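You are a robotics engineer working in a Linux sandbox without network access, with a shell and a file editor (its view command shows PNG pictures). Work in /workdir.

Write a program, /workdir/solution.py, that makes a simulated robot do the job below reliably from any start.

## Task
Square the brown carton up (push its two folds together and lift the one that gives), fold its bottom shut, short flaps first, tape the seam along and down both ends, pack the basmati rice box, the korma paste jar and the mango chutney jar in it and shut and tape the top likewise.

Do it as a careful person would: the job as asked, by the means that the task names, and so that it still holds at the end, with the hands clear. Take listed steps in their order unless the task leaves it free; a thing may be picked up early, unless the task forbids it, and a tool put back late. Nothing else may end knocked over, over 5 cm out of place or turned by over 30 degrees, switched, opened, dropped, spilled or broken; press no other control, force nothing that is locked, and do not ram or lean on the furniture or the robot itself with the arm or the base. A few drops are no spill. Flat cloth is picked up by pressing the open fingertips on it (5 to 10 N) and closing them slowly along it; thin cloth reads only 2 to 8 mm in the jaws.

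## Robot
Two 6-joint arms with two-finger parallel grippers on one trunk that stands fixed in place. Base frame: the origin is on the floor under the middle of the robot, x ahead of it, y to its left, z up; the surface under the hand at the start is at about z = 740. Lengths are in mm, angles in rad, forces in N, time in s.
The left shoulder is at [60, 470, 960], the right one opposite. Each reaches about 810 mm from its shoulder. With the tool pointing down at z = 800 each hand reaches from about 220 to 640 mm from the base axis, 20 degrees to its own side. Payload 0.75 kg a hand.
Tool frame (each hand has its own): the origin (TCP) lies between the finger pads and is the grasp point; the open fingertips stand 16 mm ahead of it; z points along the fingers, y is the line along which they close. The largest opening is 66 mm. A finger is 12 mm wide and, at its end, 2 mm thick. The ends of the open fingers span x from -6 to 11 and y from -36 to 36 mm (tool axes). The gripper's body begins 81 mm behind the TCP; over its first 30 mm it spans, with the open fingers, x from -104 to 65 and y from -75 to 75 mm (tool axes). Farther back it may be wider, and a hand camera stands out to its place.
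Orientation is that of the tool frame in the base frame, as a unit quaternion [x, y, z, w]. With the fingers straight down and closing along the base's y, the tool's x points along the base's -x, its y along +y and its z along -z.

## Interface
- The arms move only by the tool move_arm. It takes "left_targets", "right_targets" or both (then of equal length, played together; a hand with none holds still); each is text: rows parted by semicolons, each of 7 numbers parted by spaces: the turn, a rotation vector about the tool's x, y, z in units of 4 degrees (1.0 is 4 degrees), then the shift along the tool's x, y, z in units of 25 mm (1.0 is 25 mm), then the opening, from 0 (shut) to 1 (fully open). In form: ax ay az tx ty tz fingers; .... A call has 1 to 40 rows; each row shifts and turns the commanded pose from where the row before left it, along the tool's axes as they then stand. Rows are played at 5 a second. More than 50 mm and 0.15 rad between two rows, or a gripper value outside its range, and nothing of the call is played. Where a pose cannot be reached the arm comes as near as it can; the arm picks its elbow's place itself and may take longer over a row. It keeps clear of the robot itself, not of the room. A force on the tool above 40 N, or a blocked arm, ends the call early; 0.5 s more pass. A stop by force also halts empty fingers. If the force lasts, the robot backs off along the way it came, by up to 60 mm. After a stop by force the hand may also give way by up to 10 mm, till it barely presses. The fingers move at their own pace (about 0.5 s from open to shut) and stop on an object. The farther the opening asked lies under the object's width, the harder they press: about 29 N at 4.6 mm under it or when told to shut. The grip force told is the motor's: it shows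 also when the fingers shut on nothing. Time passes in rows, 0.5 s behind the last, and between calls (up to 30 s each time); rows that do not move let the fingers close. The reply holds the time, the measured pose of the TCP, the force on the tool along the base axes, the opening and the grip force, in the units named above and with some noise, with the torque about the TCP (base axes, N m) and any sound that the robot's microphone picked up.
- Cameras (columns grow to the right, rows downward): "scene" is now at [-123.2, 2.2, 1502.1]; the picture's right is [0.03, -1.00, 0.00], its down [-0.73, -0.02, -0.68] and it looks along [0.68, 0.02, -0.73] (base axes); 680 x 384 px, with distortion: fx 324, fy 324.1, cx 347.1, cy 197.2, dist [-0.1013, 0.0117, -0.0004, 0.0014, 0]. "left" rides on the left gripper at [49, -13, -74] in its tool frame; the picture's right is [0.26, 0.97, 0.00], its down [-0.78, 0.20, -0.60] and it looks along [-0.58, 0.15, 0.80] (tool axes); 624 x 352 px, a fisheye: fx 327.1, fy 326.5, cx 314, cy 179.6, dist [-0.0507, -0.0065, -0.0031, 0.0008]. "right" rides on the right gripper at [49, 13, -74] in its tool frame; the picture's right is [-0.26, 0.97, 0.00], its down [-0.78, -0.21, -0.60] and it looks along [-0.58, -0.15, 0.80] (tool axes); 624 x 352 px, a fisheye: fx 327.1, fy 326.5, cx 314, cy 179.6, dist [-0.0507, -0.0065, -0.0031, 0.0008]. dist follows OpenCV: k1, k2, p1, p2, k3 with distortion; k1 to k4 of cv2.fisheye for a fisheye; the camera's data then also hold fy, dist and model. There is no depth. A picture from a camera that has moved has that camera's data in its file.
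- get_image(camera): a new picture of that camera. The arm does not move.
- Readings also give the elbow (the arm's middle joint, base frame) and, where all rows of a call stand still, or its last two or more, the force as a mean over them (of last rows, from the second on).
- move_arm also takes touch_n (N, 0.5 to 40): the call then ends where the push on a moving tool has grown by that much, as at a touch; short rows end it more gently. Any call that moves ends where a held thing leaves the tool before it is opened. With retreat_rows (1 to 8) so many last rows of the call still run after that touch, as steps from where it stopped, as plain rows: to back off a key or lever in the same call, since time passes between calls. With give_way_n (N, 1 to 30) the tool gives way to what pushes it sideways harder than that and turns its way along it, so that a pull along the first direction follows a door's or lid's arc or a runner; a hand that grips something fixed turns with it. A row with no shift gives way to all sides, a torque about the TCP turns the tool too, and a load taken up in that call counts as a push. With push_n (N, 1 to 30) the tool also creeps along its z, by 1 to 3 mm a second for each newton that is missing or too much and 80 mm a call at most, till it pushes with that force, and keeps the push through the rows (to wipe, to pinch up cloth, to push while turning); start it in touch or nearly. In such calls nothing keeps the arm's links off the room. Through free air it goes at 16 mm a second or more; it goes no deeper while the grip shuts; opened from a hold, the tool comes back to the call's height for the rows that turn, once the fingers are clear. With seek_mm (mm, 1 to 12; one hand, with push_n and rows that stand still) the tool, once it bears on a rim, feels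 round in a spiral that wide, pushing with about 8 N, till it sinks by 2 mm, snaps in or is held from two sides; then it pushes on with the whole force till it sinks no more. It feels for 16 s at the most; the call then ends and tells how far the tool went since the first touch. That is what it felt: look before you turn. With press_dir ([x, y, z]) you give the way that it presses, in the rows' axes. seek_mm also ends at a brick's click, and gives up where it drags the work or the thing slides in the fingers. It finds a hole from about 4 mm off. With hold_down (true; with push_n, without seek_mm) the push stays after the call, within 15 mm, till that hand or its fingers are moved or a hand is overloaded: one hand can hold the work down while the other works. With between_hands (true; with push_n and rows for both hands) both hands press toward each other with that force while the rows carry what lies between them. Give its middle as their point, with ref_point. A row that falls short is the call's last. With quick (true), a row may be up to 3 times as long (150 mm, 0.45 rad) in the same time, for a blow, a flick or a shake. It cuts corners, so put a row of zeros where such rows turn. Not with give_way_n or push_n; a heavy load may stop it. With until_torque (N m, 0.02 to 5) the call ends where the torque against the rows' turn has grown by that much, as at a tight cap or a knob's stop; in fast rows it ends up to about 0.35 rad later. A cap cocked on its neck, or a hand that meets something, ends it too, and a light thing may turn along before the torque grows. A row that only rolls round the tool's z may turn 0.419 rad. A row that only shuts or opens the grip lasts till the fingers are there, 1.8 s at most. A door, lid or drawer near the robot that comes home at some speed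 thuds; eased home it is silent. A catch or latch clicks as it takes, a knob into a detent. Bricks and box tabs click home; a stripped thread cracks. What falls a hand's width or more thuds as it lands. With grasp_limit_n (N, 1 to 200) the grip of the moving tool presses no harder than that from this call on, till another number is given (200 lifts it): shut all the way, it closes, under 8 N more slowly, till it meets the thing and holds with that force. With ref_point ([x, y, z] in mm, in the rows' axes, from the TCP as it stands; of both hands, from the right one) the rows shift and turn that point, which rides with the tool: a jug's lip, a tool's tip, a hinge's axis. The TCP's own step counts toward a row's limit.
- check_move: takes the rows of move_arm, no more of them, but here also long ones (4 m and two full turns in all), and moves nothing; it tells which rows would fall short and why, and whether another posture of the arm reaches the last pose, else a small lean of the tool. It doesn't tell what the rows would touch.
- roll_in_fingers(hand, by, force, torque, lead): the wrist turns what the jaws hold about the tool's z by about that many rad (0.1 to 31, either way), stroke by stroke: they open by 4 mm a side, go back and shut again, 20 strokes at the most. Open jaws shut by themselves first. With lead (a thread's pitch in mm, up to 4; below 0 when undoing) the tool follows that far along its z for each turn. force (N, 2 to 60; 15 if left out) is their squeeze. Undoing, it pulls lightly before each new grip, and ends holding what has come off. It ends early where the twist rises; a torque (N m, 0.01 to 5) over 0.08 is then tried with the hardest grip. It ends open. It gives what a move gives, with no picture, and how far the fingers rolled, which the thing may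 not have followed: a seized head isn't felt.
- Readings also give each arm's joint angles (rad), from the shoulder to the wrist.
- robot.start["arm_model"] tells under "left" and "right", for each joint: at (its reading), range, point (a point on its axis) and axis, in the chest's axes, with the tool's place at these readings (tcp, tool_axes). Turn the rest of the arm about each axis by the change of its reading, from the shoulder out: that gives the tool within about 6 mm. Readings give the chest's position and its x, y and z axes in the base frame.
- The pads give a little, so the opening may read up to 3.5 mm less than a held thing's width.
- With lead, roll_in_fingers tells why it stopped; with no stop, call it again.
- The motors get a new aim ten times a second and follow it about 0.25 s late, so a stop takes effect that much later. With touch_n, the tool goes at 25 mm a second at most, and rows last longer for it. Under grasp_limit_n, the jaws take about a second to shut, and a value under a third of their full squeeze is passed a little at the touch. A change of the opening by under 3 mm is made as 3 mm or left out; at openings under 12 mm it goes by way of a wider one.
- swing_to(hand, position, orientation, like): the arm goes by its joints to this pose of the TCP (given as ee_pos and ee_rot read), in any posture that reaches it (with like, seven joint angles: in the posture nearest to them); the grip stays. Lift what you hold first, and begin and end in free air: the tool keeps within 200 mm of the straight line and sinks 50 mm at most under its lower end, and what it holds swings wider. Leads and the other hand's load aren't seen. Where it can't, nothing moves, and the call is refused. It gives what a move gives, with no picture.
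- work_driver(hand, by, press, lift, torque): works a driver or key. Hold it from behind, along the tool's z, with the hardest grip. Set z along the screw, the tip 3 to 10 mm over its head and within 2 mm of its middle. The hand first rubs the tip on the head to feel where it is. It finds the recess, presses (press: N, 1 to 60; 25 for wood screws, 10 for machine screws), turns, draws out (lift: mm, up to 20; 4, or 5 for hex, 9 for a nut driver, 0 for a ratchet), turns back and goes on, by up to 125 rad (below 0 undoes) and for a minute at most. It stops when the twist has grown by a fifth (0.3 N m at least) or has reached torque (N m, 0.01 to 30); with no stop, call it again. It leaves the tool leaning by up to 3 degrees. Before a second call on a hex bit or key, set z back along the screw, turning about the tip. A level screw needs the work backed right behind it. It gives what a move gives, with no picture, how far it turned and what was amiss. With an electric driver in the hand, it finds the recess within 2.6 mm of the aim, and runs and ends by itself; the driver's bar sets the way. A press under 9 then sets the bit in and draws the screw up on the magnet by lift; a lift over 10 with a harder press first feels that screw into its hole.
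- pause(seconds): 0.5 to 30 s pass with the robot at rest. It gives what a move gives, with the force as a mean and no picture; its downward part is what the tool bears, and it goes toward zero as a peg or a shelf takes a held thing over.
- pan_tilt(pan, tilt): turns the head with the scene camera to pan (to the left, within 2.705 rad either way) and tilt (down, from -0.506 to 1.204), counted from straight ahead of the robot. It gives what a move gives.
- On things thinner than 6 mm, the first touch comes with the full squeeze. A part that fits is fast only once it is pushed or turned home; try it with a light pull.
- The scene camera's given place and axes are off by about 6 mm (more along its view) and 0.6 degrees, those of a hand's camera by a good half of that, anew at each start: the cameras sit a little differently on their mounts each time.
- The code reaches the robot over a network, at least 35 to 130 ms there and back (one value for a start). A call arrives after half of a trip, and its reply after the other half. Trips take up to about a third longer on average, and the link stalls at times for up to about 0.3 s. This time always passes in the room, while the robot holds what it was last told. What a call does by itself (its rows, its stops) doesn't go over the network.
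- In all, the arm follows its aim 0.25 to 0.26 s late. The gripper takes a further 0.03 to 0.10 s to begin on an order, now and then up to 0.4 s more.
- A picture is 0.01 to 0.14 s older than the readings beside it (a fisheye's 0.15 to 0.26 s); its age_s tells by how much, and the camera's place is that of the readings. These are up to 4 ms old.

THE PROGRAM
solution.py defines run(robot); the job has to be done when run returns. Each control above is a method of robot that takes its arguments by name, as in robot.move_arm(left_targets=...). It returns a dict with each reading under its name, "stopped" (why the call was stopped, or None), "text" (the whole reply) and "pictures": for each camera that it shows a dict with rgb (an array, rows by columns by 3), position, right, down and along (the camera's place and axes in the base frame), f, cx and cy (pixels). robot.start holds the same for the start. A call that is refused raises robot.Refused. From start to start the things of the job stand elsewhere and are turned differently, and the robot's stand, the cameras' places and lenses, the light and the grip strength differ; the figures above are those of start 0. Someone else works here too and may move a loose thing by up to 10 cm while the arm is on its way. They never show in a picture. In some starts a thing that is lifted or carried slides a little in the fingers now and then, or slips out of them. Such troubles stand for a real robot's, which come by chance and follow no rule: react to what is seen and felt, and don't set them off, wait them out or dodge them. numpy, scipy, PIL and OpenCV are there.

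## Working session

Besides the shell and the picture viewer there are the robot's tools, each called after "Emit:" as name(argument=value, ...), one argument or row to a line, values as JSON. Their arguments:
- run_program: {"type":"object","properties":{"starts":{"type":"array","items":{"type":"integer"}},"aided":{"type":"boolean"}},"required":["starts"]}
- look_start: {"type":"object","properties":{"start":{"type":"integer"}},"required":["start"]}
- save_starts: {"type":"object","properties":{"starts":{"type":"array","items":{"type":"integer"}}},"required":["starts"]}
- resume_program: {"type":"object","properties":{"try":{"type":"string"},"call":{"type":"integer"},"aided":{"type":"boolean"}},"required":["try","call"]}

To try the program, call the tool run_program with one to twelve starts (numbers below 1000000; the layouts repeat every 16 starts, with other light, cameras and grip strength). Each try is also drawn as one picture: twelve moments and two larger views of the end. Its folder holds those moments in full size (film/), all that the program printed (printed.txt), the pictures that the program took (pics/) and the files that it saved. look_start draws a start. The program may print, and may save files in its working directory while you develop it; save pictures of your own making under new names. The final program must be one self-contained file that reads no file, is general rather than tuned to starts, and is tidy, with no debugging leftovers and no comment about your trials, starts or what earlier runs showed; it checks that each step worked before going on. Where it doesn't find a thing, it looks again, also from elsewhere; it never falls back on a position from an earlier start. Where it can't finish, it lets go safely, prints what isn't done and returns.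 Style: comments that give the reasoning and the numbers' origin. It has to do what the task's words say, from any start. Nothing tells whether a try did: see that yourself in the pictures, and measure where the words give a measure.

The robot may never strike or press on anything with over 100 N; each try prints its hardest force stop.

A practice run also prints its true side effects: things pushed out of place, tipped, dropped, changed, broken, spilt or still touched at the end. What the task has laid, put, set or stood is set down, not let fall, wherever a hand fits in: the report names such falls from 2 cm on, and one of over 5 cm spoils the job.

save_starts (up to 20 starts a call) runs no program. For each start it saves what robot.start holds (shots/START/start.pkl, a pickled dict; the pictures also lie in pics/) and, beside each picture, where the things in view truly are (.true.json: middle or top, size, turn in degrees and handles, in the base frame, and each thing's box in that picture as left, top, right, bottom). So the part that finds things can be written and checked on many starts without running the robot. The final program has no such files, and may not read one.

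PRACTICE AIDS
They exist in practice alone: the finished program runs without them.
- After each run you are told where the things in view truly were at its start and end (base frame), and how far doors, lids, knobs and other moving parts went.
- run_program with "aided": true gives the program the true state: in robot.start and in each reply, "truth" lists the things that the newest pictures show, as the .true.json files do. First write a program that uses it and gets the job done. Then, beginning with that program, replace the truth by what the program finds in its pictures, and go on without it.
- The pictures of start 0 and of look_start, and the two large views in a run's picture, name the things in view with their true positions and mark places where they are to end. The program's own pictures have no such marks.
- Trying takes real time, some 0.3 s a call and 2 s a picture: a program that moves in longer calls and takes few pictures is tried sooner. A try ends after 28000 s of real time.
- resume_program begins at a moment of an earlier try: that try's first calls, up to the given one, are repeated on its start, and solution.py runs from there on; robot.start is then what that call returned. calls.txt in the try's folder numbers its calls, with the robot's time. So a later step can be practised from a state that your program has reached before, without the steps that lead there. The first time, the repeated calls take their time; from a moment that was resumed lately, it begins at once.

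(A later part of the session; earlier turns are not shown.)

```bash
cd /workdir; cat dev/lib0.py dev/geo.py
```

```text
import numpy as np, os, json, pickle, cv2, re
from scipy.spatial.transform import Rotation as Rot
np.set_printoptions(precision=1, suppress=True, linewidth=200)
def V(*a): return np.array(a, float)
def unit(v): v=np.asarray(v,float); return v/np.linalg.norm(v)
def rot(axis,deg): return Rot.from_rotvec(unit(axis)*np.radians(deg)).as_matrix()
def frame(z,y):
    z=unit(z); y=np.asarray(y,float); y=unit(y-z*(y@z)); return np.column_stack([np.cross(y,z),y,z])
X,Y,Z=np.eye(3)
DOWN=frame([0,0,-1],[0,1,0])
HANDS=('left','right')
class Bot:
    def __init__(s,robot):
        s.r=robot; s.last=robot.start; s.n=0; s.mem={}
        if RESUME: s.__dict__.update(pickle.load(open(f'/workdir/runs/{RESUME[0]}/state/{RESUME[1]}.pkl','rb')))
        else: s.cmd={h:[s.pos(h),s.ori(h),min(1,s.last[h+'_width']/66)] for h in HANDS}
        s.T=getattr(s,'T',{}); s.upd(robot.start)
    def upd(s,r):
        for t in r.get('truth',[]): s.T[t['name'].replace('brown carton ','')]=t
        s.fresh=[t['name'].replace('brown carton ','') for t in r.get('truth',[])]
    def pos(s,h): return np.array(s.last[h+'_ee_pos'])
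    def ori(s,h): return Rot.from_quat(s.last[h+'_ee_rot']).as_matrix()
    def force(s,h): return np.array(s.last.get(h+"_mean force",s.last[h+"_contact_force"]))
    def call(s,name,**k):
        r=getattr(s.r,name)(**k); s.n+=1; s.upd(r)
        if 'left_ee_pos' in r: s.last=r
        for l in r['text'].split('\n'):
            if not l.startswith(('time','left_','right_','chest','head pan','taken','stops so far','stopped in','left joints allow','right joints allow')): print('    >>',l[:300])
        return r
    def save(s):
        os.makedirs('state',exist_ok=True)
        pickle.dump({'cmd':s.cmd,'n':s.n,'mem':s.mem,'T':s.T,'last':{k:v for k,v in s.last.items() if k!='pictures'}},open(f'state/{s.n}.pkl','wb'))
    def angles(s):
        return " ".join("".join(w[0] for w in k.split())+f"={s.T[k]["now"]:.0f}" for k in sorted(s.fresh) if "now" in s.T[k] and abs(s.T[k]["now"])>0.5 and k!="back wall")
    def show(s,tag='',hands=HANDS,ang=True):
        out=f'[{s.n}] t={s.last["time"]:.0f} {tag}'
        for h in hands:
            c=s.cmd[h]
            out+=f' | {h[0]} p{s.pos(h).round().astype(int)} e{(s.pos(h)-c[0]).round().astype(int)} F{s.force(h).round().astype(int)} w{s.last[h+"_width"]}'
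        if ang: out+=" || "+s.angles()
        if s.last['stopped']: out+=' STOP '+str(s.last['stopped'])[:60]
        print(out)
    def rows(s,h,poses):
        p,R,g=s.cmd[h]; out=[]
        for q,Q,gg in poses:
            a=np.degrees(Rot.from_matrix(R.T@Q).as_rotvec())/4; t=R.T@(q-p)/25
            out.append(' '.join(f'{x:.4f}' for x in(*a,*t,gg))); p,R=q,Q
        return ';'.join(out)
    def play(s,plans,check=True,**k):
        n=len(next(iter(plans.values())))
        for h,p in plans.items():
            bad=limits(h,[s.cmd[h]]+p,s.last[h+'_joint angles'][5]<0)
            if bad and check: raise RuntimeError(f'{h} path: {bad}')
        for i in range(0,n,40):
            r=s.call('move_arm',**{h+'_targets':s.rows(h,p[i:i+40]) for h,p in plans.items()},**k)
            st=r['stopped']
            if 'out of reach' in r['text'] or 'clear of' in r['text']:
                for h in plans: s.cmd[h]=[s.pos(h),s.ori(h),s.cmd[h][2]]
                s.save(); raise RuntimeError('fell short')
            for h,p in plans.items():
                p=[s.cmd[h]]+p[i:i+40]
                if not st: s.cmd[h]=list(p[-1]); continue
                m=re.search(r'row (\d+)',st); j=min(int(m.group(1)),len(p)-1) if m else len(p)-1
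                if 'measured one' in st: s.cmd[h]=[s.pos(h),s.ori(h),p[j][2]]
                else:
                    d=p[j][0]-p[j-1][0]; d=d/max(1e-9,np.linalg.norm(d))
                    s.cmd[h]=[p[j][0]+d*((s.pos(h)-p[j][0])@d),p[j][1],p[j][2]]
            if st: break
            s.save()
        s.save(); return r
    def move(s,step=35,turn=7,n=None,hold=0,left=None,right=None,**k):
        goals={h:g for h,g in(('left',left),('right',right)) if g is not None}; N=1
        for h,g in goals.items():
            g=[c if x is None else x for x,c in zip(list(g)+[None]*3,s.cmd[h])]; g[0]=np.asarray(g[0],float); goals[h]=g
            N=max(N,np.linalg.norm(g[0]-s.cmd[h][0])/step,np.degrees(Rot.from_matrix(s.cmd[h][1].T@g[1]).magnitude())/turn)
        N=n or int(np.ceil(N)); plans={}
        for h,g in goals.items():
            p,R,_=s.cmd[h]; w=Rot.from_matrix(R.T@g[1]).as_rotvec()
            plans[h]=[(p+(g[0]-p)*t,R@Rot.from_rotvec(w*t).as_matrix(),g[2]) for t in np.r_[np.arange(1,N+1)/N,np.ones(hold)]]
        return s.play(plans,**k)
    def pic(s,c):
        r=s.call('get_image',camera=c); s.save(); p=r['pictures'][c]
        os.makedirs('p',exist_ok=True); cv2.imwrite(f'p/{s.n:03d}{c[0]}.png',p['rgb'][...,::-1])
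        pickle.dump((p,r.get('truth'),{k:v for k,v in s.last.items() if k not in('pictures','truth')}),open(f'p/{s.n:03d}{c[0]}.pkl','wb'))
        return p
    def head(s,pan,tilt): s.call('pan_tilt',pan=pan,tilt=tilt); s.save()
def tcp(tip,R): return tip-16*R[:,2]
def touch(b,h,d,n=7,step=4):
    r=b.move(**{h:(b.cmd[h][0]+np.asarray(d,float),)},step=step,touch_n=n); return bool(r['stopped'])
def rel(b,h,d,**k): return b.move(**{h:(b.cmd[h][0]+np.asarray(d,float),)},**k)
def sync(b,h,p=None,R=None):
    p=b.pos(h) if p is None else p; R=b.ori(h) if R is None else R
    b.call('swing_to',hand=h,position=[float(x) for x in p],orientation=[float(x) for x in Rot.from_matrix(R).as_quat()],like=list(b.last[h+'_joint angles']))
    b.cmd[h][:2]=[np.array(p,float),R]; b.save()
def brief(b,*names):
    for n in names:
        t=b.T.get(n if n!='carton' else 'brown carton')
        if t: print('     ',n,'' if (n if n!='carton' else 'brown carton') in b.fresh else '(old)',{k:v for k,v in t.items() if k in('centre','top','yaw','tilt','axis','pivot','now','handles')})
class Cam:
    def __init__(s,p):
        s.p=np.array(p['position'],float); R=np.column_stack([p['right'],p['down'],p['along']]); u,_,vt=np.linalg.svd(R); s.R=u@vt
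        s.f=V(p['f'],p['fy']); s.c=V(p['cx'],p['cy']); s.k=np.array(p['dist']); s.fish=p['model']=='fisheye'; s.rgb=p.get('rgb')
    def proj(s,P):
        q=(np.asarray(P,float)-s.p)@s.R; x,y,z=q[...,0],q[...,1],q[...,2]; k=s.k
        if s.fish:
            r=np.hypot(x,y)+1e-9; t=np.arctan2(r,z); d=t*(1+k[0]*t**2+k[1]*t**4+k[2]*t**6+k[3]*t**8)/r; u,v=x*d,y*d
        else:
            x,y=x/z,y/z; r=x*x+y*y; d=1+k[0]*r+k[1]*r*r+k[4]*r**3
            u=x*d+2*k[2]*x*y+k[3]*(r+2*x*x); v=y*d+k[2]*(r+2*y*y)+2*k[3]*x*y
        return np.stack([u,v],-1)*s.f+s.c
    def ray(s,uv):
        uv=np.asarray(uv,float); K=np.array([[s.f[0],0,s.c[0]],[0,s.f[1],s.c[1]],[0,0,1]]); a=uv.reshape(-1,1,2)
        n=(cv2.fisheye.undistortPoints(a,K,s.k) if s.fish else cv2.undistortPoints(a,K,s.k)).reshape(uv.shape)
        d=np.concatenate([n,np.ones(n.shape[:-1]+(1,))],-1)@s.R.T; return d/np.linalg.norm(d,axis=-1,keepdims=True)
    def at(s,uv,z):
        d=s.ray(uv); return s.p+d*((z-s.p[2])/d[...,2:])
UP,FORE,HAND=305.9,300.0,199.7
def ik(h,p,R,flip=False):
    """returns waist, shoulder, elbow, roll, pitch, twist (deg) + elbow pos; None if out of reach"""
    S=V(60,470 if h=='left' else -470,960); W=p-HAND*R[:,2]; d=W-S; r=np.hypot(*d[:2]); L=np.linalg.norm(d)
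    if L>UP+FORE-3: return None
    az=np.arctan2(d[1],d[0]); e=V(np.cos(az),np.sin(az),0); side=np.cross(Z,e)
    a=np.arctan2(d[2],r)+np.arccos((UP**2+L*L-FORE**2)/(2*UP*L)); E=S+UP*(e*np.cos(a)+Z*np.sin(a)); f=(W-E)/FORE
    sh=np.pi/2-a-np.arctan2(60,300); el=np.pi/2-np.arctan2(f[2],f@e)-sh
    up=np.cross(f,side); z=R[:,2]; pitch=np.arccos(np.clip(f@z,-1,1)); roll=np.arctan2(z@side,-(z@up))
    if flip: pitch=-pitch; roll=roll-np.pi*np.sign(roll)
    ax=side*np.cos(roll)+up*np.sin(roll); tw=np.arctan2(np.cross(ax,R[:,1])@z,ax@R[:,1])
    return np.degrees([az,sh,el,roll,pitch,tw]),E

LO=V(-170,-102,4,-172,-103,-172); HI=V(170,68,176,172,124,172)
def limits(h,poses,flip=False):
    prev=None
    for i,(p,R,*_) in enumerate(poses):
        q=ik(h,p,R,flip)
        if q is None: return f'row {i} too far {p}'
        q=q[0]
        if prev is not None: q=prev+(q-prev+180)%360-180
        if i and ((q<LO)|(q>HI)).any(): return f'row {i} joints {q}'
        if prev is not None and np.abs(q-prev).max()>45: return f'row {i} jump {prev} {q}'
        prev=q
def gunR(phi,s=Y,n=-Z):
    gx=np.cos(np.radians(phi))*n+np.sin(np.radians(phi))*s; gy=np.sin(np.radians(phi))*n-np.cos(np.radians(phi))*s
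    return np.column_stack([-gx,gy,np.cross(-gx,gy)])
def readings(h,q):
    q=np.radians(q); s=-1 if h=='left' else 1
    return [float(x) for x in (s*q[0],q[1],0,q[2],s*q[3],q[4],s*q[5])]
def swing(b,h,p,R,flip):
    q=ik(h,np.asarray(p,float),R,flip)[0]
    b.call('swing_to',hand=h,position=[float(x) for x in p],orientation=[float(x) for x in Rot.from_matrix(R).as_quat()],like=readings(h,q))
    b.cmd[h][:2]=[np.array(p,float),R]; b.save()
def fk(h,q):
    az,sh,el,roll,pitch,tw=np.radians(q); S=V(60,470 if h=='left' else -470,960)
    e=V(np.cos(az),np.sin(az),0); side=np.cross(Z,e); a=np.pi/2-sh-np.arctan2(60,300); c=np.pi/2-el-sh
    E=S+UP*(e*np.cos(a)+Z*np.sin(a)); f=e*np.cos(c)+Z*np.sin(c); W=E+FORE*f; up=np.cross(f,side)
    z=f*np.cos(pitch)+(side*np.sin(roll)-up*np.cos(roll))*np.sin(pitch); ax=side*np.cos(roll)+up*np.sin(roll)
    y=ax*np.cos(tw)+np.cross(z,ax)*np.sin(tw)
    return W+HAND*z,np.column_stack([np.cross(y,z),y,z])
def qnow(b,h):
    j=np.degrees(b.last[h+'_joint angles']); s=-1 if h=='left' else 1
    m=V(s*j[0],j[1],j[3],s*j[4],j[5],s*j[6]); q=ik(h,*b.cmd[h][:2],m[4]<0)[0]
    return m+(q-m+180)%360-180
def jposes(h,qs,g,step=35,turn=7):
    out=[]
    for q0,q1 in zip(qs,qs[1:]):
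        n=2
        while True:
            P=[fk(h,q0+(q1-q0)*t) for t in np.linspace(0,1,n+1)]
            if all(np.linalg.norm(a[0]-c[0])<step and np.degrees(Rot.from_matrix(a[1].T@c[1]).magnitude())<turn for a,c in zip(P,P[1:])) and np.abs(q1-q0).max()/n<12: break
            n+=max(1,n//5)
        out+=[(p,R,g) for p,R in P[1:]]
    return out
def jmove(b,h,*qs,pts=(V(0,0,16),),hold=0,floor=800):
    P=jposes(h,[qnow(b,h)]+[np.array(q,float) for q in qs],b.cmd[h][2]); low=min((p+R@x)[2] for p,R,_ in P for x in pts)
    if low<floor: raise RuntimeError(f'jmove too low {low}')
    return b.play({h:P+P[-1:]*hold},check=False)
def best(h,p,R,b):
    """R or R turned half round, whichever is nearer in twist"""
    q=qnow(b,h); return min((R,R@rot(Z,180)),key=lambda Q:abs(ik(h,p,Q)[0][5]-q[5]))
def goto(b,h,p,R,flip=False,**k):
    return jmove(b,h,ik(h,np.asarray(p,float),R,flip)[0],**k)
def cframe(T):
    l=np.array(T['left wall']['centre']); r=np.array(T['right wall']['centre']); u=unit((l-r)*[1,1,0]); return (l+r)/2*[1,1,0],u,np.cross(u,Z)
def sd(a): return np.sin(np.radians(a))
def cd(a): return np.cos(np.radians(a))
def iframe(T):
    t=T['inside']; u=V(cd(t['yaw']),sd(t['yaw']),0); u*=np.sign(u[1]); return np.array(t['top'])*[1,1,0],u,np.cross(u,Z)
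CAM={'left':(V(49,-13,-74),unit([-.58,.15,.8])),'right':(V(49,13,-74),unit([-.58,-.15,.8]))}
def aim(h,eye,target,xhint):
    """tool pose that puts the hand camera at eye, looking at target, tool x toward xhint"""
    o,a=CAM[h]; d=unit(np.asarray(target,float)-eye)
    A=frame(a,np.cross(a,X)); B=frame(d,np.cross(d,xhint)); R=B@A.T
    return np.asarray(eye,float)-R@o,R
RO=V(-185,-45,0)
def gun(b,c,u,w):
    g=b.T['red tape gun']; C=np.array(g['centre']); H=np.array(g['handles'][0]); d=H-C
    ang=np.degrees(np.arctan2(-(d@u),d[2]))+np.degrees(np.arctan2(17,93))
    gx=-Z*cd(ang)+u*sd(ang); gy=-Z*sd(ang)-u*cd(ang); r=C+138*gx-55*gy-c
    print('      phi %.0f roller u%.0f w%.0f z%.0f'%(ang,r@u,r@w,r[2]),[k for k in b.fresh if 'tape' in k and 'gun' not in k], b.T['inside']['top'],b.T['inside']['yaw'])
```

```bash
cd /workdir; cat dev/steps.py; echo -----; cat dev/e.py
```

```text
SIDE={'left':1,'right':-1}
class Frame:
    def __init__(s,c,psi): s.c=V(c[0],c[1],0); s.psi=psi; s.u=V(-sd(psi),cd(psi),0); s.w=V(cd(psi),sd(psi),0)
    def at(s,u,w,z): return s.c+s.u*u+s.w*w+Z*z
    def __repr__(s): return f'c{s.c[:2]} psi{s.psi:.1f}'
def tframe(b,near=40):
    T=b.T; l=np.array(T['left wall']['centre']); r=np.array(T['right wall']['centre']); d=l-r
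    psi=np.degrees(np.arctan2(-d[0],d[1])); psi=(psi-near+90)%180-90+near
    t=T['inside']; p2=(t['yaw']+90-near+90)%180-90+near
    if 'left wall' in b.fresh and 'right wall' in b.fresh: return Frame((l+r)/2,psi)
    return Frame(t['top'],p2)
def look(b,tag=''):
    b.pic('scene'); F=tframe(b); print('  ',tag,F,b.angles()); return F
def pick_twist(h,p,R,want,flip=False):
    return min((R,R@rot(Z,180)),key=lambda Q:abs(ik(h,p,Q,flip)[0][5]-want))
def gotos(b,floor=800,flip={},**goals):
    P={h:jposes(h,[qnow(b,h),ik(h,np.asarray(g[0],float),g[1],flip.get(h,False))[0]],g[2] if len(g)>2 else b.cmd[h][2]) for h,g in goals.items()}
    n=max(map(len,P.values())); return b.play({h:p+p[-1:]*(n-len(p)) for h,p in P.items()},check=False)
def both(f): return {h:f(h,SIDE[h]) for h in HANDS}
def square(b,W):
    T=b.T; b.pic('scene'); th=T['left wall']['now']
    for h in ('right','left'):
        f=T[h+' bottom flap']; a=unit(np.array(f['axis'])*[1,1,0]); G=np.array(f['pivot'])+62*Z
        R=pick_twist(h,G,frame(-Z,np.cross(Z,a)),60)
        gotos(b,**{h:(G+45*Z,R,.6)}); b.move(**{h:(G,)},step=10,hold=1); b.move(**{h:(None,None,0)},hold=4)
        if h=='right': b.move(right=(W.c-110*Y+G[2]*Z,),step=10,hold=1); b.pic('scene')
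    b.show('pinched'); F=tframe(b,0); th=T['left wall']['now']+F.psi; R0={h:b.cmd[h][1] for h in HANDS}; z=b.cmd['left'][0][2]
    def go(psi,shear):
        G=Frame(W.c,psi); b.move(**both(lambda h,s:(G.at(110*s,0,z),rot(Z,psi+shear-th)@R0[h])),turn=4,step=12,hold=1); b.show((psi,shear))
    go(0,90); go(0,135); go(W.psi/2,135-W.psi/2); go(W.psi,92)
    b.move(**both(lambda h,s:(None,None,.6)),hold=3); b.move(**both(lambda h,s:(b.cmd[h][0]+45*Z,)),step=12,hold=1)
def short_pose(b,F,h,zh,a,out=0,up=0,r=58):
    s=SIDE[h]; R=frame(-Z*cd(25)-s*F.u*sd(25),F.u*np.sign(F.u@b.cmd[h][1][:,1]))
    return tcp(F.at(s*(110-r*sd(a)+5*cd(a)+out),0,zh+r*cd(a)+5*sd(a)+up),R),R,0
def fold_short(b,F,zh,top=125):
    for k in (dict(a=0,out=25,up=40),dict(a=0,out=25)): b.move(**both(lambda h,s:short_pose(b,F,h,zh,**k)),hold=1)
    for a in list(range(20,top,20))+[top]: b.move(**both(lambda h,s:short_pose(b,F,h,zh,a)),step=8)
    b.show('short')
    b.move(**both(lambda h,s:short_pose(b,F,h,zh,90,0,70)),step=10,hold=1)
def crease(b,F,h,zh):
    s=SIDE[h]; R=frame(-Z,F.u*np.sign(F.u@b.cmd[h][1][:,1]))
    P=lambda op,d,gap:(F.at(s*(113.5+gap-op/2),0,zh+16-d),R,op/66)
    b.move(**{h:P(58,-60,10)},hold=1)
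    for k in ((58,0,10),(58,35,10),(45,45,6),(30,48,3),(12,48,2)): b.move(**{h:P(*k)},step=8,hold=2)
    b.show('crease',[h])
    b.move(**{h:P(58,40,10)},step=8,hold=2); b.move(**{h:P(58,-60,10)},step=15)
def long_pose(F,h,zh,a,out=0,up=0,r=60,u0=10):
    s=SIDE[h]; lean=s*unit(F.u+F.w*.8); R=frame(-Z*cd(30)-lean*sd(30),np.cross(Z,lean))
    if R[:,0]@lean>0: R=R@rot(Z,180)
    return tcp(F.at(s*u0,s*(75-r*sd(a)+6*cd(a)+out),zh+r*cd(a)+6*sd(a)+up),R),R,0
def fold_long(b,F,zh):
    gotos(b,**both(lambda h,s:long_pose(F,h,zh,0,25,50))); b.move(**both(lambda h,s:long_pose(F,h,zh,0,25)),hold=1)
    for a in (0,20,40,60,75,90,100): b.move(**both(lambda h,s:long_pose(F,h,zh,a)),step=8)
    b.show('long'); b.pic('scene'); b.call('pause',seconds=10); b.save()
    b.move(**both(lambda h,s:long_pose(F,h,zh,50,0,30)),step=10); b.move(**both(lambda h,s:long_pose(F,h,zh,0,0,50)))

def leaning(d,deg,y=None):
    R=frame(-Z*cd(deg)-d*sd(deg),np.cross(Z,d) if y is None else y)
    return R@rot(Z,180) if R[:,0]@d>0 else R
AL=45
RO=rot(Y,-AL)@V(186,41,0)
def gun_pose(F,u,z,phi,w=0,sag=0):
    gx=-Z*cd(phi)+F.u*sd(phi); R=frame(F.w,np.cross(F.w,gx))@rot(Y,AL)
    return F.at(u,w,z)-R@RO,R
def true_roller(b,F):
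    g=b.T['red tape gun']; C=np.array(g['centre']); d=np.array(g['handles'][0])-C
    e=unit(-d); gz=unit(-F.w+e*(e@F.w)); gx=rot(gz,-10.36)@e; gy=np.cross(gz,gx)
    return C+138*gx-55*gy
def calib(b,F):
    b.pic('scene'); RO[:]=b.ori('right').T@(true_roller(b,F)-b.pos('right')); b.mem['RO']=RO.copy(); print('RO',rot(Y,AL)@RO)
def gun_true(b,F):
    g=b.T['red tape gun']; C=np.array(g['centre']); d=np.array(g['handles'][0])-C
    ang=np.degrees(np.arctan2(-(d@F.u),d[2]))+np.degrees(np.arctan2(17,93))
    gx=-Z*cd(ang)+F.u*sd(ang); gy=-Z*sd(ang)-F.u*cd(ang); r=C+138*gx-55*gy-F.c; t=b.T['inside']
    print('      phi %.0f roller u%.0f w%.0f z%.0f (C w%.0f H w%.0f)'%(ang,r@F.u,r@F.w-(d@F.w)*138/93,r[2],(C-F.c)@F.w,(C+d-F.c)@F.w),'' if 'red tape gun' in b.fresh else 'OLD','box',(np.array(t['top'])-F.c)@np.column_stack([F.u,F.w,Z]),t['yaw']+90)
GUNPTS=[rot(Y,-AL)@x for x in [V(186,43,0),V(201,58,29),V(201,58,-29),V(201,15,29),V(201,15,-29),V(-102,0,0),V(86,-78,29),V(86,-78,-29),V(140,-24,29),V(32,-24,29)]]
def settle(b,h,goal=None,tol=2.5,tries=3,mask=None,gain=1.0):
    goal=b.cmd[h][0].copy() if goal is None else goal
    for _ in range(tries):
        e=goal-b.pos(h)
        if mask is not None: e=e-mask*(e@mask)
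        if np.linalg.norm(e)<tol: break
        rel(b,h,gain*e,step=8,hold=1)
def roller(b,F): return (b.pos('right')+b.ori('right')@RO-F.c)@np.column_stack([F.u,F.w,Z])
def hold_seam(b,F,zt):
    R=leaning(F.u,30)@rot(Z,180)
    gotos(b,left=(tcp(F.at(72,0,zt+75),R),R,1)); settle(b,'left',mask=Z)
    b.move(left=(b.cmd['left'][0]-82*Z,),step=8,hold=1); b.move(left=(None,None,.66),hold=2)
def take_gun(b,F):
    gotos(b,right=(V(420,-450,1000),DOWN,1)); b.pic('right')
    g=b.T['red tape gun']; Rz=rot(Z,g['yaw']); H=np.array(g['handles'][0]); G=H+Rz@V(46,4,-1); R=Rz@rot(Z,180)@DOWN@rot(Y,45)
    gotos(b,right=(G+60*Z,R,.8)); settle(b,'right',mask=Z); rel(b,'right',-60*Z,step=10,hold=1)
    b.move(right=(None,None,0),hold=4); b.show('gun',['right'],0); b.mem['gun']=(b.pos('right'),R); rel(b,'right',[0,0,200],step=12,hold=1)
class Roll:
    def __init__(s,b,F): s.b=b; s.F=F; s.off=b.mem.setdefault('off',V(0,0,0)); RO[:]=b.mem.get('RO',RO)
    def go(s,u,z,phi,pic=True,**k):
        b,F,off=s.b,s.F,s.off
        b.move(right=gun_pose(F,u+off[0],z+off[2],phi,w=off[1],sag=0),**k); s.say((u,z,phi),pic)
        return V(u,0,z)-roller(b,F)
    def say(s,tag,pic=True):
        b,F=s.b,s.F
        if pic: b.pic('scene'); print(b.n,tag,'read',roller(b,F),b.force('right').round(),b.last['right_width'],end=''); gun_true(b,F)
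    def push(s,du,dz=0,dphi=0,d=-Z,n=3,dw=0,step=5):
        b,F=s.b,s.F; p,R,_=b.cmd['right']; Q=rot(F.w,dphi)@R; q=p+R@RO+F.u*du+Z*dz+F.w*dw-Q@RO; p0=b.pos('right')
        r=b.move(right=(q,Q),step=step,turn=3,push_n=n,press_dir=[float(x) for x in R.T@d]); s.say(('push',du,dz,dphi))
def hold_side(b,F,zt):
    rel(b,'left',45*Z,step=12); R=leaning(F.w,45)@rot(Z,180)
    b.move(left=(tcp(F.at(45,52,zt+35),R),R,1),step=10,hold=1); settle(b,'left',mask=Z); rel(b,'left',-42*Z,step=8,hold=1)

def nudge(b,F,du=0,dw=0,dz=0,dphi=0,push=None,step=5,hold=0):
    p,R,_=b.cmd['right']; Q=rot(F.w,dphi)@R; q=p+R@RO+F.u*du+Z*dz+F.w*dw-Q@RO
    k=dict(push_n=5,press_dir=[float(x) for x in R.T@push]) if push is not None else {}
    b.move(right=(q,Q),step=step,turn=3,hold=hold,**k)
    if push is not None: b.cmd['right'][0]=b.pos('right')+8*push; b.save()
def place(b,F,u,z,tries=2):
    for _ in range(tries):
        e=V(u,0,z)-roller(b,F)
        if np.linalg.norm(e)>3: nudge(b,F,*e,step=8,hold=1)
def tape1(b,F,zt):
    say=Roll(b,F).say
    p,R=gun_pose(F,-185,zt-20,25); jmove(b,'right',ik('right',p,R)[0],pts=GUNPTS,hold=1,floor=790); calib(b,F)
    place(b,F,-150,zt-52); say('start')
    nudge(b,F,du=-88-roller(b,F)[0],hold=1); say('wall')
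    for _ in range(12):
        r=roller(b,F); say('up',False)
        if r[2]>zt+8: break
        nudge(b,F,dz=min(30,zt+14-r[2]),dw=-.5*r[1],step=4)
    say('over'); nudge(b,F,dphi=-15); nudge(b,F,dz=-10,push=-Z,step=3); say('down')
    for u in (-104,-45,15):
        r=roller(b,F); nudge(b,F,du=u-r[0],dw=-.7*r[1],push=-Z,step=6); say(u)
def tape2(b,F,zt):
    say=Roll(b,F).say
    for u in (65,108):
        r=roller(b,F); nudge(b,F,du=u-r[0],dw=-.7*r[1],push=-Z,step=6); say(u)
    nudge(b,F,dz=22,du=10,hold=1); say('lift'); nudge(b,F,du=128-roller(b,F)[0],dphi=-40,hold=1); say('turned')
    nudge(b,F,dphi=-25,dz=zt-20-roller(b,F)[2],hold=1); say('placed')
    nudge(b,F,du=-10,push=-F.u,step=3); say('wall')
    for z in (-35,-50,-68): r=roller(b,F); nudge(b,F,dz=zt+z-r[2],dw=-.5*r[1],push=-F.u,step=4); say(z)
    nudge(b,F,du=25,hold=1); say('off')
    for k in range(4):
        b.move(right=(b.cmd['right'][0]+16*Z,rot(F.w,8)@b.cmd['right'][1]),turn=3,hold=1); say('away')
    b.move(right=(b.cmd['right'][0]+70*Z-40*F.u,rot(F.w,25)@b.cmd['right'][1]),turn=3,hold=1)
-----
def run(robot):
    b=Bot(robot); zt=919; F=look(b); F=Frame(F.c+8*F.w*-1,F.psi); tape2(b,F,zt); b.move(right=(b.cmd['right'][0]-150*Y,)); look(b)
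```

```bash
cd /workdir; head -1 solution.py; tail -12 solution.py; tail -22 runs/055_start10/solution.py; cat runs/055_start10/log.txt | tail -50
```

```text
RESUME=('055_start10',151)
    for k in range(4):
        b.move(right=(b.cmd['right'][0]+16*Z,rot(F.w,8)@b.cmd['right'][1]),turn=3,hold=1); say('away')
    b.move(right=(b.cmd['right'][0]+70*Z-40*F.u,rot(F.w,25)@b.cmd['right'][1]),turn=3,hold=1)
def run(robot):
    b=Bot(robot); zt=919; F=look(b); F=Frame(F.c+8*F.w*-1,F.psi); tape2(b,F,zt); b.move(right=(b.cmd['right'][0]-150*Y,)); look(b)
_run=run
def run(robot):
    import sys,traceback
    old=sys.stdout; sys.stdout=open('log.txt','w',buffering=1)
    try: _run(robot)
    except Exception: traceback.print_exc(file=sys.stdout)
    sys.stdout=old
    nudge(b,F,du=35,hold=1); say('off')
    for k in range(3):
        b.move(right=(b.cmd['right'][0]+10*Z,rot(F.w,8)@b.cmd['right'][1]),turn=3,hold=1); say('away')
    b.move(right=(b.cmd['right'][0]+90*Z-40*F.u,rot(F.w,15)@b.cmd['right'][1]),turn=3,hold=1)
def run(robot):
    b=Bot(robot); W=Frame((352,-85),50); zt=919
    b.show=lambda *a,**k:None
    square(b,W); F=look(b,'squared')
    fold_short(b,F,912); F=look(b,'short')
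    for h,o in (('left','right'),('right','left')):
        b.move(**{o:(F.at(SIDE[o]*140,SIDE[o]*50,1020),)}); crease(b,F,h,912); F=look(b,'creased')
    b.move(**both(lambda h,s:(F.at(s*100,s*60,1025),)))
    fold_long(b,F,917); F=look(b,'long')
    hold_seam(b,F,zt); F=look(b); take_gun(b,F); print('gun',b.n)
    tape1(b,F,zt); hold_side(b,F,zt); F=look(b); print('side',b.n); tape2(b,F,zt); look(b); b.pic('left')
_run=run
def run(robot):
    import sys,traceback
    old=sys.stdout; sys.stdout=open('log.txt','w',buffering=1)
    try: _run(robot)
    except Exception: traceback.print_exc(file=sys.stdout)
    sys.stdout=old
   squared c[339. -87.] psi51.9 bbf=-2 fbf=-1 ftf=1 lbf=1 ltf=-1 lw=84 rtf=1 rw=84
   short c[336.5 -84. ] psi52.5 bbf=-1 btf=1 fbf=-1 lbf=58 ltf=-1 lw=87 rbf=65 rtf=1 rw=87
   creased c[333. -69.] psi56.3 bbf=1 btf=1 fbf=-1 lbf=100 ltf=-1 lw=87 rbf=63 rtf=1 rw=87
   creased c[342.5 -67.5] psi50.4 bbf=1 fbf=-1 ftf=1 lbf=91 ltf=-1 lw=87 rbf=95 rtf=1 rw=87
   long c[336. -68.] psi50.5 bbf=53 fbf=53 ftf=2 lbf=91 ltf=-1 lw=87 rbf=95 rtf=1 rw=87
    c[340.  -63.5] psi50.3 bbf=90 btf=4 fbf=90 ftf=-2 lbf=91 ltf=-1 lw=87 rbf=95 rtf=1 rw=87
gun 127
RO [197.7  26.4  -3.1]
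132 start read [-148.   -1.  863.] [  2.   0. -12.] 21.6      phi 22 roller u-150 w-2 z861 (C w3 H w7)  box [  3.3  -0.8 911. ] 50.0
134 wall read [-118.1   -0.9  865.1] [19.  1. -3.] 22.0      phi 17 roller u-124 w-1 z862 (C w0 H w1)  box [  3.3  -0.8 911. ] 50.0
    >> heard: rip
    >> heard: rip
138 over read [-89.2   1.4 939.6] [  1.   0. -10.] 22.0      phi 20 roller u-96 w0 z936 (C w7 H w11)  box [  3.3  -0.8 911. ] 50.0
141 down read [-90.9   4.4 931.9] [14.  5.  4.] 21.6      phi 5 roller u-96 w6 z935 (C w9 H w12)  box [  3.3  -0.8 911. ] 50.0
143 -104 read [-104.2    2.   931.5] [8. 5. 0.] 21.6      phi 5 roller u-108 w6 z935 (C w7 H w8)  box [  3.3  -0.8 911. ] 50.0
    >> heard: rip
145 -45 read [-45.9   0.7 930.7] [12.  7.  4.] 21.6      phi 6 roller u-50 w7 z934 (C w7 H w7)  box [  3.3  -0.8 911. ] 50.0
    >> heard: snap, rip, rip
147 15 read [ 15.5   0.9 929.3] [8. 7. 4.] 21.6      phi 5 roller u12 w8 z934 (C w7 H w6)  box [  3.3  -0.8 911. ] 50.0
    c[336.  -63.5] psi48.8 bbf=90 btf=1 fbf=90 ftf=1 lbf=91 ltf=-1 lw=88 rtf=1 rw=88
side 151
    >> heard: rip
153 65 read [ 63.3   2.8 928.2] [5. 6. 6.] 21.6      phi 6 roller u63 w13 z935 (C w8 H w5)  box [  3.2  -0.8 911. ] 49.0
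    >> heard: rip, rip
155 108 read [107.6   2.2 926.9] [-0. -3.  4.] 21.6      phi 7 roller u107 w11 z934 (C w5 H w1)  box [  3.2  -0.8 911. ] 49.0
157 lift read [113.9  -6.3 931.9] [ -5. -11. -11.] 21.6      phi 6 roller u114 w4 z940 (C w2 H w0)  box [  3.2  -0.8 911. ] 49.0
159 turned read [140.3  -3.3 930.9] [ 0. -9. -6.] 21.6      phi -43 roller u152 w8 z945 (C w3 H w-1)  box [  3.2  -0.8 911. ] 49.0
161 placed read [142.3  -1.3 910. ] [-2.  9.  1.] 21.6      phi -43 roller u156 w11 z923 (C w5 H w1)  box [  3.2  -0.8 911. ] 49.0
163 wall read [114.1  -3.5 897.1] [-6. 24. -1.] 22.0      phi -40 roller u132 w12 z908 (C w3 H w-3)  box [  3.2  -0.8 911. ] 49.0
165 -30 read [113.8  -3.7 889.1] [-6. 24. -2.] 22.0      phi -40 roller u131 w12 z900 (C w4 H w-2)  box [  3.2  -0.8 911. ] 49.0
    >> heard: snap, rip, snap
167 -55 read [112.4   2.6 877. ] [-6. 18.  4.] 22.0      phi -41 roller u130 w15 z889 (C w6 H w-0)  box [  3.2  -0.8 911. ] 49.0
169 off read [122.1   4.9 879.3] [  2. -18.  -8.] 22.0      phi -41 roller u140 w15 z890 (C w11 H w8)  box [  3.2  -0.8 911. ] 49.0
171 away read [147.9   2.5 863. ] [-2. 23. -1.] 22.0      phi -35 roller u166 w16 z874 (C w12 H w10)  box [  3.2  -0.8 911. ] 49.0
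173 away read [172.2   2.4 863.7] [-1. 23. -1.] 22.0      phi -27 roller u187 w15 z876 (C w12 H w11)  box [  3.2  -0.8 911. ] 49.0
175 away read [197.7   3.6 866.5] [-1. 23.  0.] 22.0      phi -19 roller u213 w15 z880 (C w13 H w12)  box [  3.2  -0.8 911. ] 49.0
    c[336.  -63.5] psi48.8 bbf=90 btf=1 fbf=90 ftf=1 lbf=91 ltf=-1 lw=88 rtf=1 rw=88
```

Emit:
resume_program(
  try="055_start10",
  call=151,
  aided=true,
)

```text
start 10: the program ran to its end; ended at 274 s after 32 calls; force stops 0; side effects: kit carton back bottom is still touched; kit gun is still touched; picture: runs/056_start10/film.png
truly, at the start (base frame, mm): brown carton middle [445.0, -55.0, 742.0], turned -90.0 degrees; basmati rice box middle [572.0, 280.0, 773.0], turned 40.0 degrees; brown carton inside top [400.0, -55.0, 818.0], turned -90.0 degrees; korma paste jar middle [610.0, 165.0, 773.0], turned 123.0 degrees; mango chutney jar middle [447.0, 241.0, 773.0], turned -113.0 degrees; brown carton left bottom flap middle [360.0, -20.0, 748.0], turned to 0.0 degrees (shut 90.0, open 0.0); brown carton front bottom flap middle [356.0, -55.0, 742.0], turned to 0.0 degrees (shut 90.0, open 0.0); lid middle [447.0, 241.0, 802.0], turned -113.0 degrees; brown carton left wall middle [445.0, -20.0, 748.0], turned to 2.0 degrees (shut 90.0, open 0.0); brown carton back bottom flap middle [356.0, -205.0, 751.0], turned to 0.0 degrees (shut 90.0, open 0.0); brown carton back wall middle [445.0, -205.0, 751.0], turned to 178.0 degrees (shut 90.0, open 0.0); brown carton left top flap middle [530.0, -20.0, 748.0], turned to 0.0 degrees (shut 90.0, open 0.0); brown carton front top flap middle [534.0, -55.0, 742.0], turned to 0.0 degrees (shut 90.0, open 0.0); gold star middle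 [445.0, 395.0, 777.0], turned -90.0 degrees; brown carton back top flap middle [534.0, -205.0, 751.0], turned to 0.0 degrees (shut 90.0, open 0.0); wooden bead middle [380.0, 456.0, 752.0], turned 90.0 degrees
truly, at the end (base frame, mm): brown carton middle [283.0, -120.0, 866.0], turned -41.0 degrees; basmati rice box middle [572.0, 280.0, 773.0], turned 40.0 degrees; korma paste jar middle [610.0, 165.0, 773.0], turned 123.0 degrees; mango chutney jar middle [447.0, 241.0, 773.0], turned -113.0 degrees; brown carton back bottom flap middle [364.0, -37.0, 917.0], turned to 90.4 degrees (shut 90.0, open 0.0); red tape gun middle [178.0, -69.0, 1085.0], turned -2.0 degrees; brown carton left bottom flap middle [279.0, -17.0, 913.0], turned to 90.9 degrees (shut 90.0, open 0.0); brown carton back wall middle [389.0, -8.0, 866.0], turned to 92.5 degrees (shut 90.0, open 0.0); brown carton front bottom flap middle [308.0, -91.0, 917.0], turned to 90.3 degrees (shut 90.0, open 0.0); brown carton left wall middle [252.0, 10.0, 866.0], turned to 87.5 degrees (shut 90.0, open 0.0); brown carton right bottom flap middle [392.0, -111.0, 910.0], turned to 95.0 degrees (shut 90.0, open 0.0); brown carton back top flap middle [388.0, -9.0, 778.0], turned to 0.8 degrees (shut 90.0, open 0.0); brown carton right wall middle [420.0, -137.0, 866.0], turned to 87.5 degrees (shut 90.0, open 0.0); brown carton left top flap middle [251.0, 10.0, 782.0], turned to -1.2 degrees (shut 90.0, open 0.0); brown carton front top flap middle [283.0, -119.0, 778.0], turned to 0.8 degrees (shut 90.0, open 0.0); brown carton right top flap middle [419.0, -137.0, 782.0], turned to 0.9 degrees (shut 90.0, open 0.0)
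truly, parts that move: brown carton left bottom flap turns from 90 (shut) to 0 (open) degrees: 0 at the start, -7.2 to 170 on the way, 90.9 at the end; brown carton front bottom flap turns from 90 (shut) to 0 (open) degrees: 0 at the start, -4.9 to 90.3 on the way, 90.3 at the end; brown carton left wall turns from 90 (shut) to 0 (open) degrees: 2 at the start, 2 to 130.7 on the way, 87.5 at the end; brown carton back bottom flap turns from 90 (shut) to 0 (open) degrees: 0 at the start, -4.8 to 90.4 on the way, 90.4 at the end; brown carton back wall turns from 90 (shut) to 0 (open) degrees: 178 at the start, 49.3 to 178 on the way, 92.5 at the end; brown carton left top flap turns from 90 (shut) to 0 (open) degrees: 0 at the start, -1.4 to 0 on the way, -1.2 at the end; brown carton front top flap turns from 90 (shut) to 0 (open) degrees: 0 at the start, -1.9 to 3.3 on the way, 0.8 at the end; brown carton back top flap turns from 90 (shut) to 0 (open) degrees: 0 at the start, -1.2 to 3.7 on the way, 0.8 at the end
```

```bash
cd /workdir; ./last 4 0.7; ls runs/056_start10 runs/056_start10/film
```

```text
runs/056_start10/
    c[336.  -63.5] psi48.8 bbf=90 btf=1 fbf=90 ftf=1 lbf=91 ltf=-1 lw=88 rbf=95 rw=88
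    >> heard: rip, rip
154 65 read [ 64.2   9.1 927.6] [6. 7. 9.] 21.6      phi 7 roller u64 w16 z935 (C w11 H w8)  box [  3.2   7.2 911. ] 49.0
    >> heard: rip
156 108 read [106.5   3.2 926.8] [2. 3. 8.] 21.6      phi 7 roller u107 w13 z935 (C w6 H w1)  box [  3.2   7.2 911. ] 49.0
158 lift read [112.9  -9.  932.2] [ -4. -11. -10.] 21.6      phi 6 roller u113 w2 z941 (C w0 H w-2)  box [  3.2   7.2 911. ] 49.0
160 turned read [135.   -6.1 932.7] [  2. -17. -10.] 21.6      phi -33 roller u147 w7 z947 (C w2 H w-2)  box [  3.2   7.2 911. ] 49.0
162 placed read [134.1  -3.6 895.7] [  6. -24.  -7.] 21.6      phi -57 roller u151 w8 z907 (C w2 H w-3)  box [  3.2   7.2 911. ] 49.0
164 wall read [114.8  -5.6 884.2] [-6. 27. -4.] 21.6      phi -59 roller u133 w7 z895 (C w2 H w-1)  box [  3.2   7.2 911. ] 49.0
166 -35 read [114.6  -4.2 883.8] [-5. 22. -5.] 21.6      phi -59 roller u132 w7 z895 (C w3 H w-1)  box [  3.2   7.2 911. ] 49.0
168 -50 read [113.6  -3.  868. ] [-8. 27. -5.] 21.6      phi -57 roller u133 w10 z878 (C w2 H w-2)  box [  3.2   7.2 911. ] 49.0
170 -68 read [112.5  -2.9 850.2] [-8. 25. -6.] 21.6      phi -57 roller u131 w10 z861 (C w2 H w-3)  box [  3.2   7.2 911. ] 49.0
172 off read [118.4   2.8 865.2] [  4. -21.  -5.] 21.6      phi -57 roller u136 w15 z876 (C w9 H w5)  box [  3.2   7.2 911. ] 49.0
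174 away read [139.1  -0.  850.7] [-6. 26. -4.] 21.6      phi -51 roller u156 w12 z862 (C w8 H w5)  box [  3.2   7.2 911. ] 49.0
176 away read [161.    0.1 850.8] [-5. 26. -3.] 21.6      phi -43 roller u179 w14 z862 (C w9 H w5)  box [  3.2   7.2 911. ] 49.0
    >> heard: snap
178 away read [185.8   0.  852.7] [-4. 24. -2.] 21.6      phi -35 roller u201 w14 z865 (C w9 H w6)  box [  3.2   7.2 911. ] 49.0
180 away read [212.   -1.8 858.9] [-3. 23. -0.] 21.6      phi -27 roller u225 w13 z872 (C w9 H w7)  box [  3.2   7.2 911. ] 49.0
    c[336.  -63.5] psi48.8 bbf=90 btf=1 fbf=90 ftf=1 lbf=91 ltf=-1 lw=88 rbf=95 rtf=1 rw=88
runs/056_start10:
calls.txt
film
film.png
log.txt
p
pics
printed.txt
solution.py
state

runs/056_start10/film:
00_66s.png
01_82s.png
02_107s.png
03_128s.png
04_167s.png
05_200s.png
06_237s.png
07_242s.png
08_258s.png
09_262s.png
10_268s.png
11_274s.png
```

View /workdir/runs/056_start10/film.png

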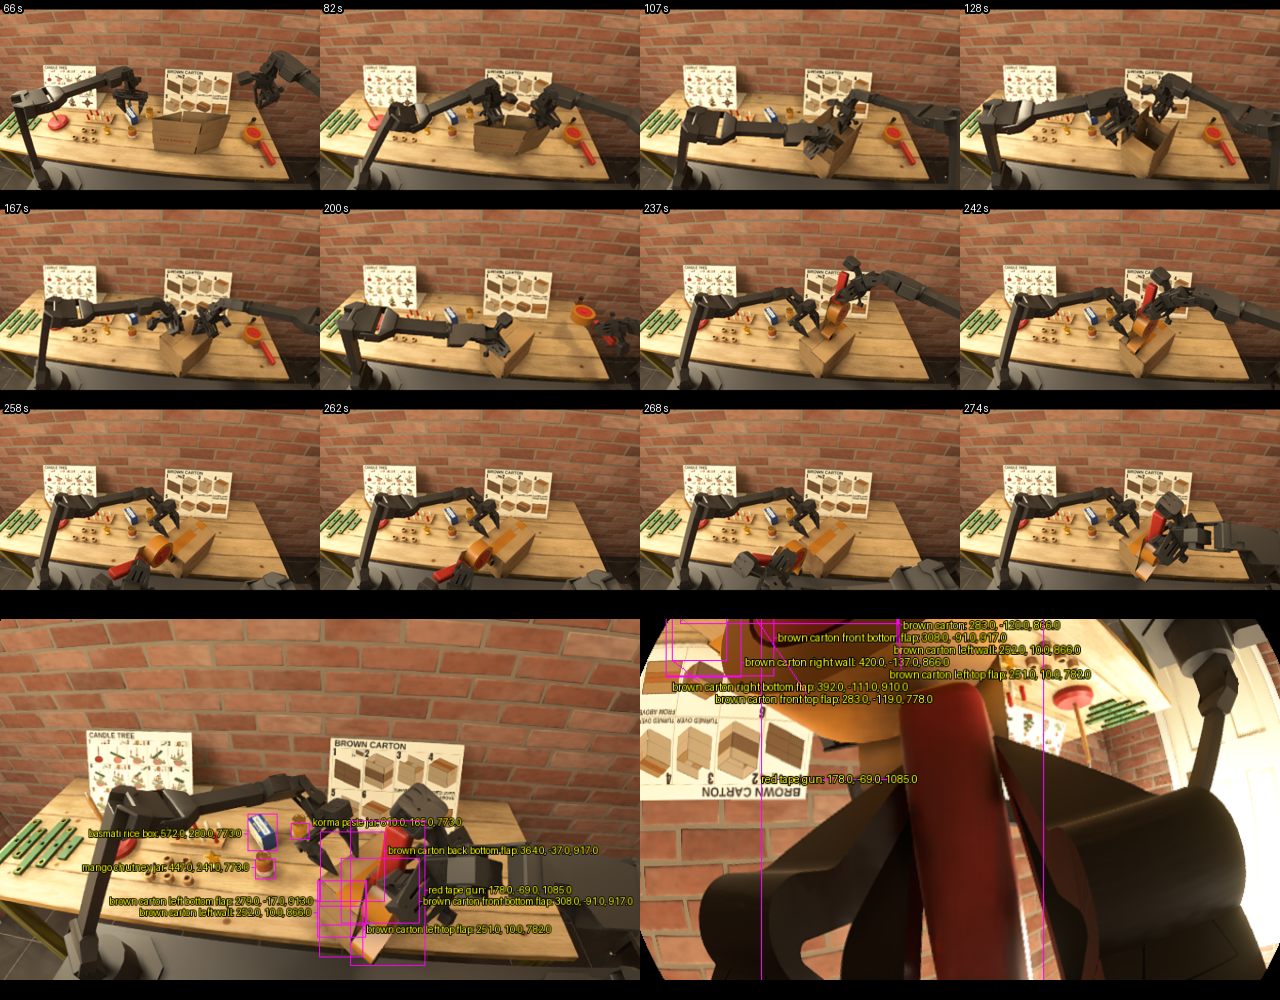

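```bash
cd /workdir; ls runs/056_start10/p/*.png; python3 - <<'E'
import cv2,numpy as np,glob
fs=sorted(glob.glob('runs/056_start10/p/*s.png'))
ims=[cv2.resize(cv2.imread(f)[170:384,220:480],None,fx=1.6,fy=1.6,interpolation=cv2.INTER_CUBIC) for f in fs[2:]]
for i,f in zip(ims,fs[2:]): cv2.putText(i,f[-8:-4],(5,20),0,.6,(255,255,255),2)
while len(ims)%4: ims.append(ims[0]*0)
cv2.imwrite('work/m.png',np.vstack([np.hstack(ims[i:i+4]) for i in range(0,len(ims),4)]))
E
```

```text
runs/056_start10/p/152s.png
runs/056_start10/p/154s.png
runs/056_start10/p/156s.png
runs/056_start10/p/158s.png
runs/056_start10/p/160s.png
runs/056_start10/p/162s.png
runs/056_start10/p/164s.png
runs/056_start10/p/166s.png
runs/056_start10/p/168s.png
runs/056_start10/p/170s.png
runs/056_start10/p/172s.png
runs/056_start10/p/174s.png
runs/056_start10/p/176s.png
runs/056_start10/p/178s.png
runs/056_start10/p/180s.png
runs/056_start10/p/183s.png
```

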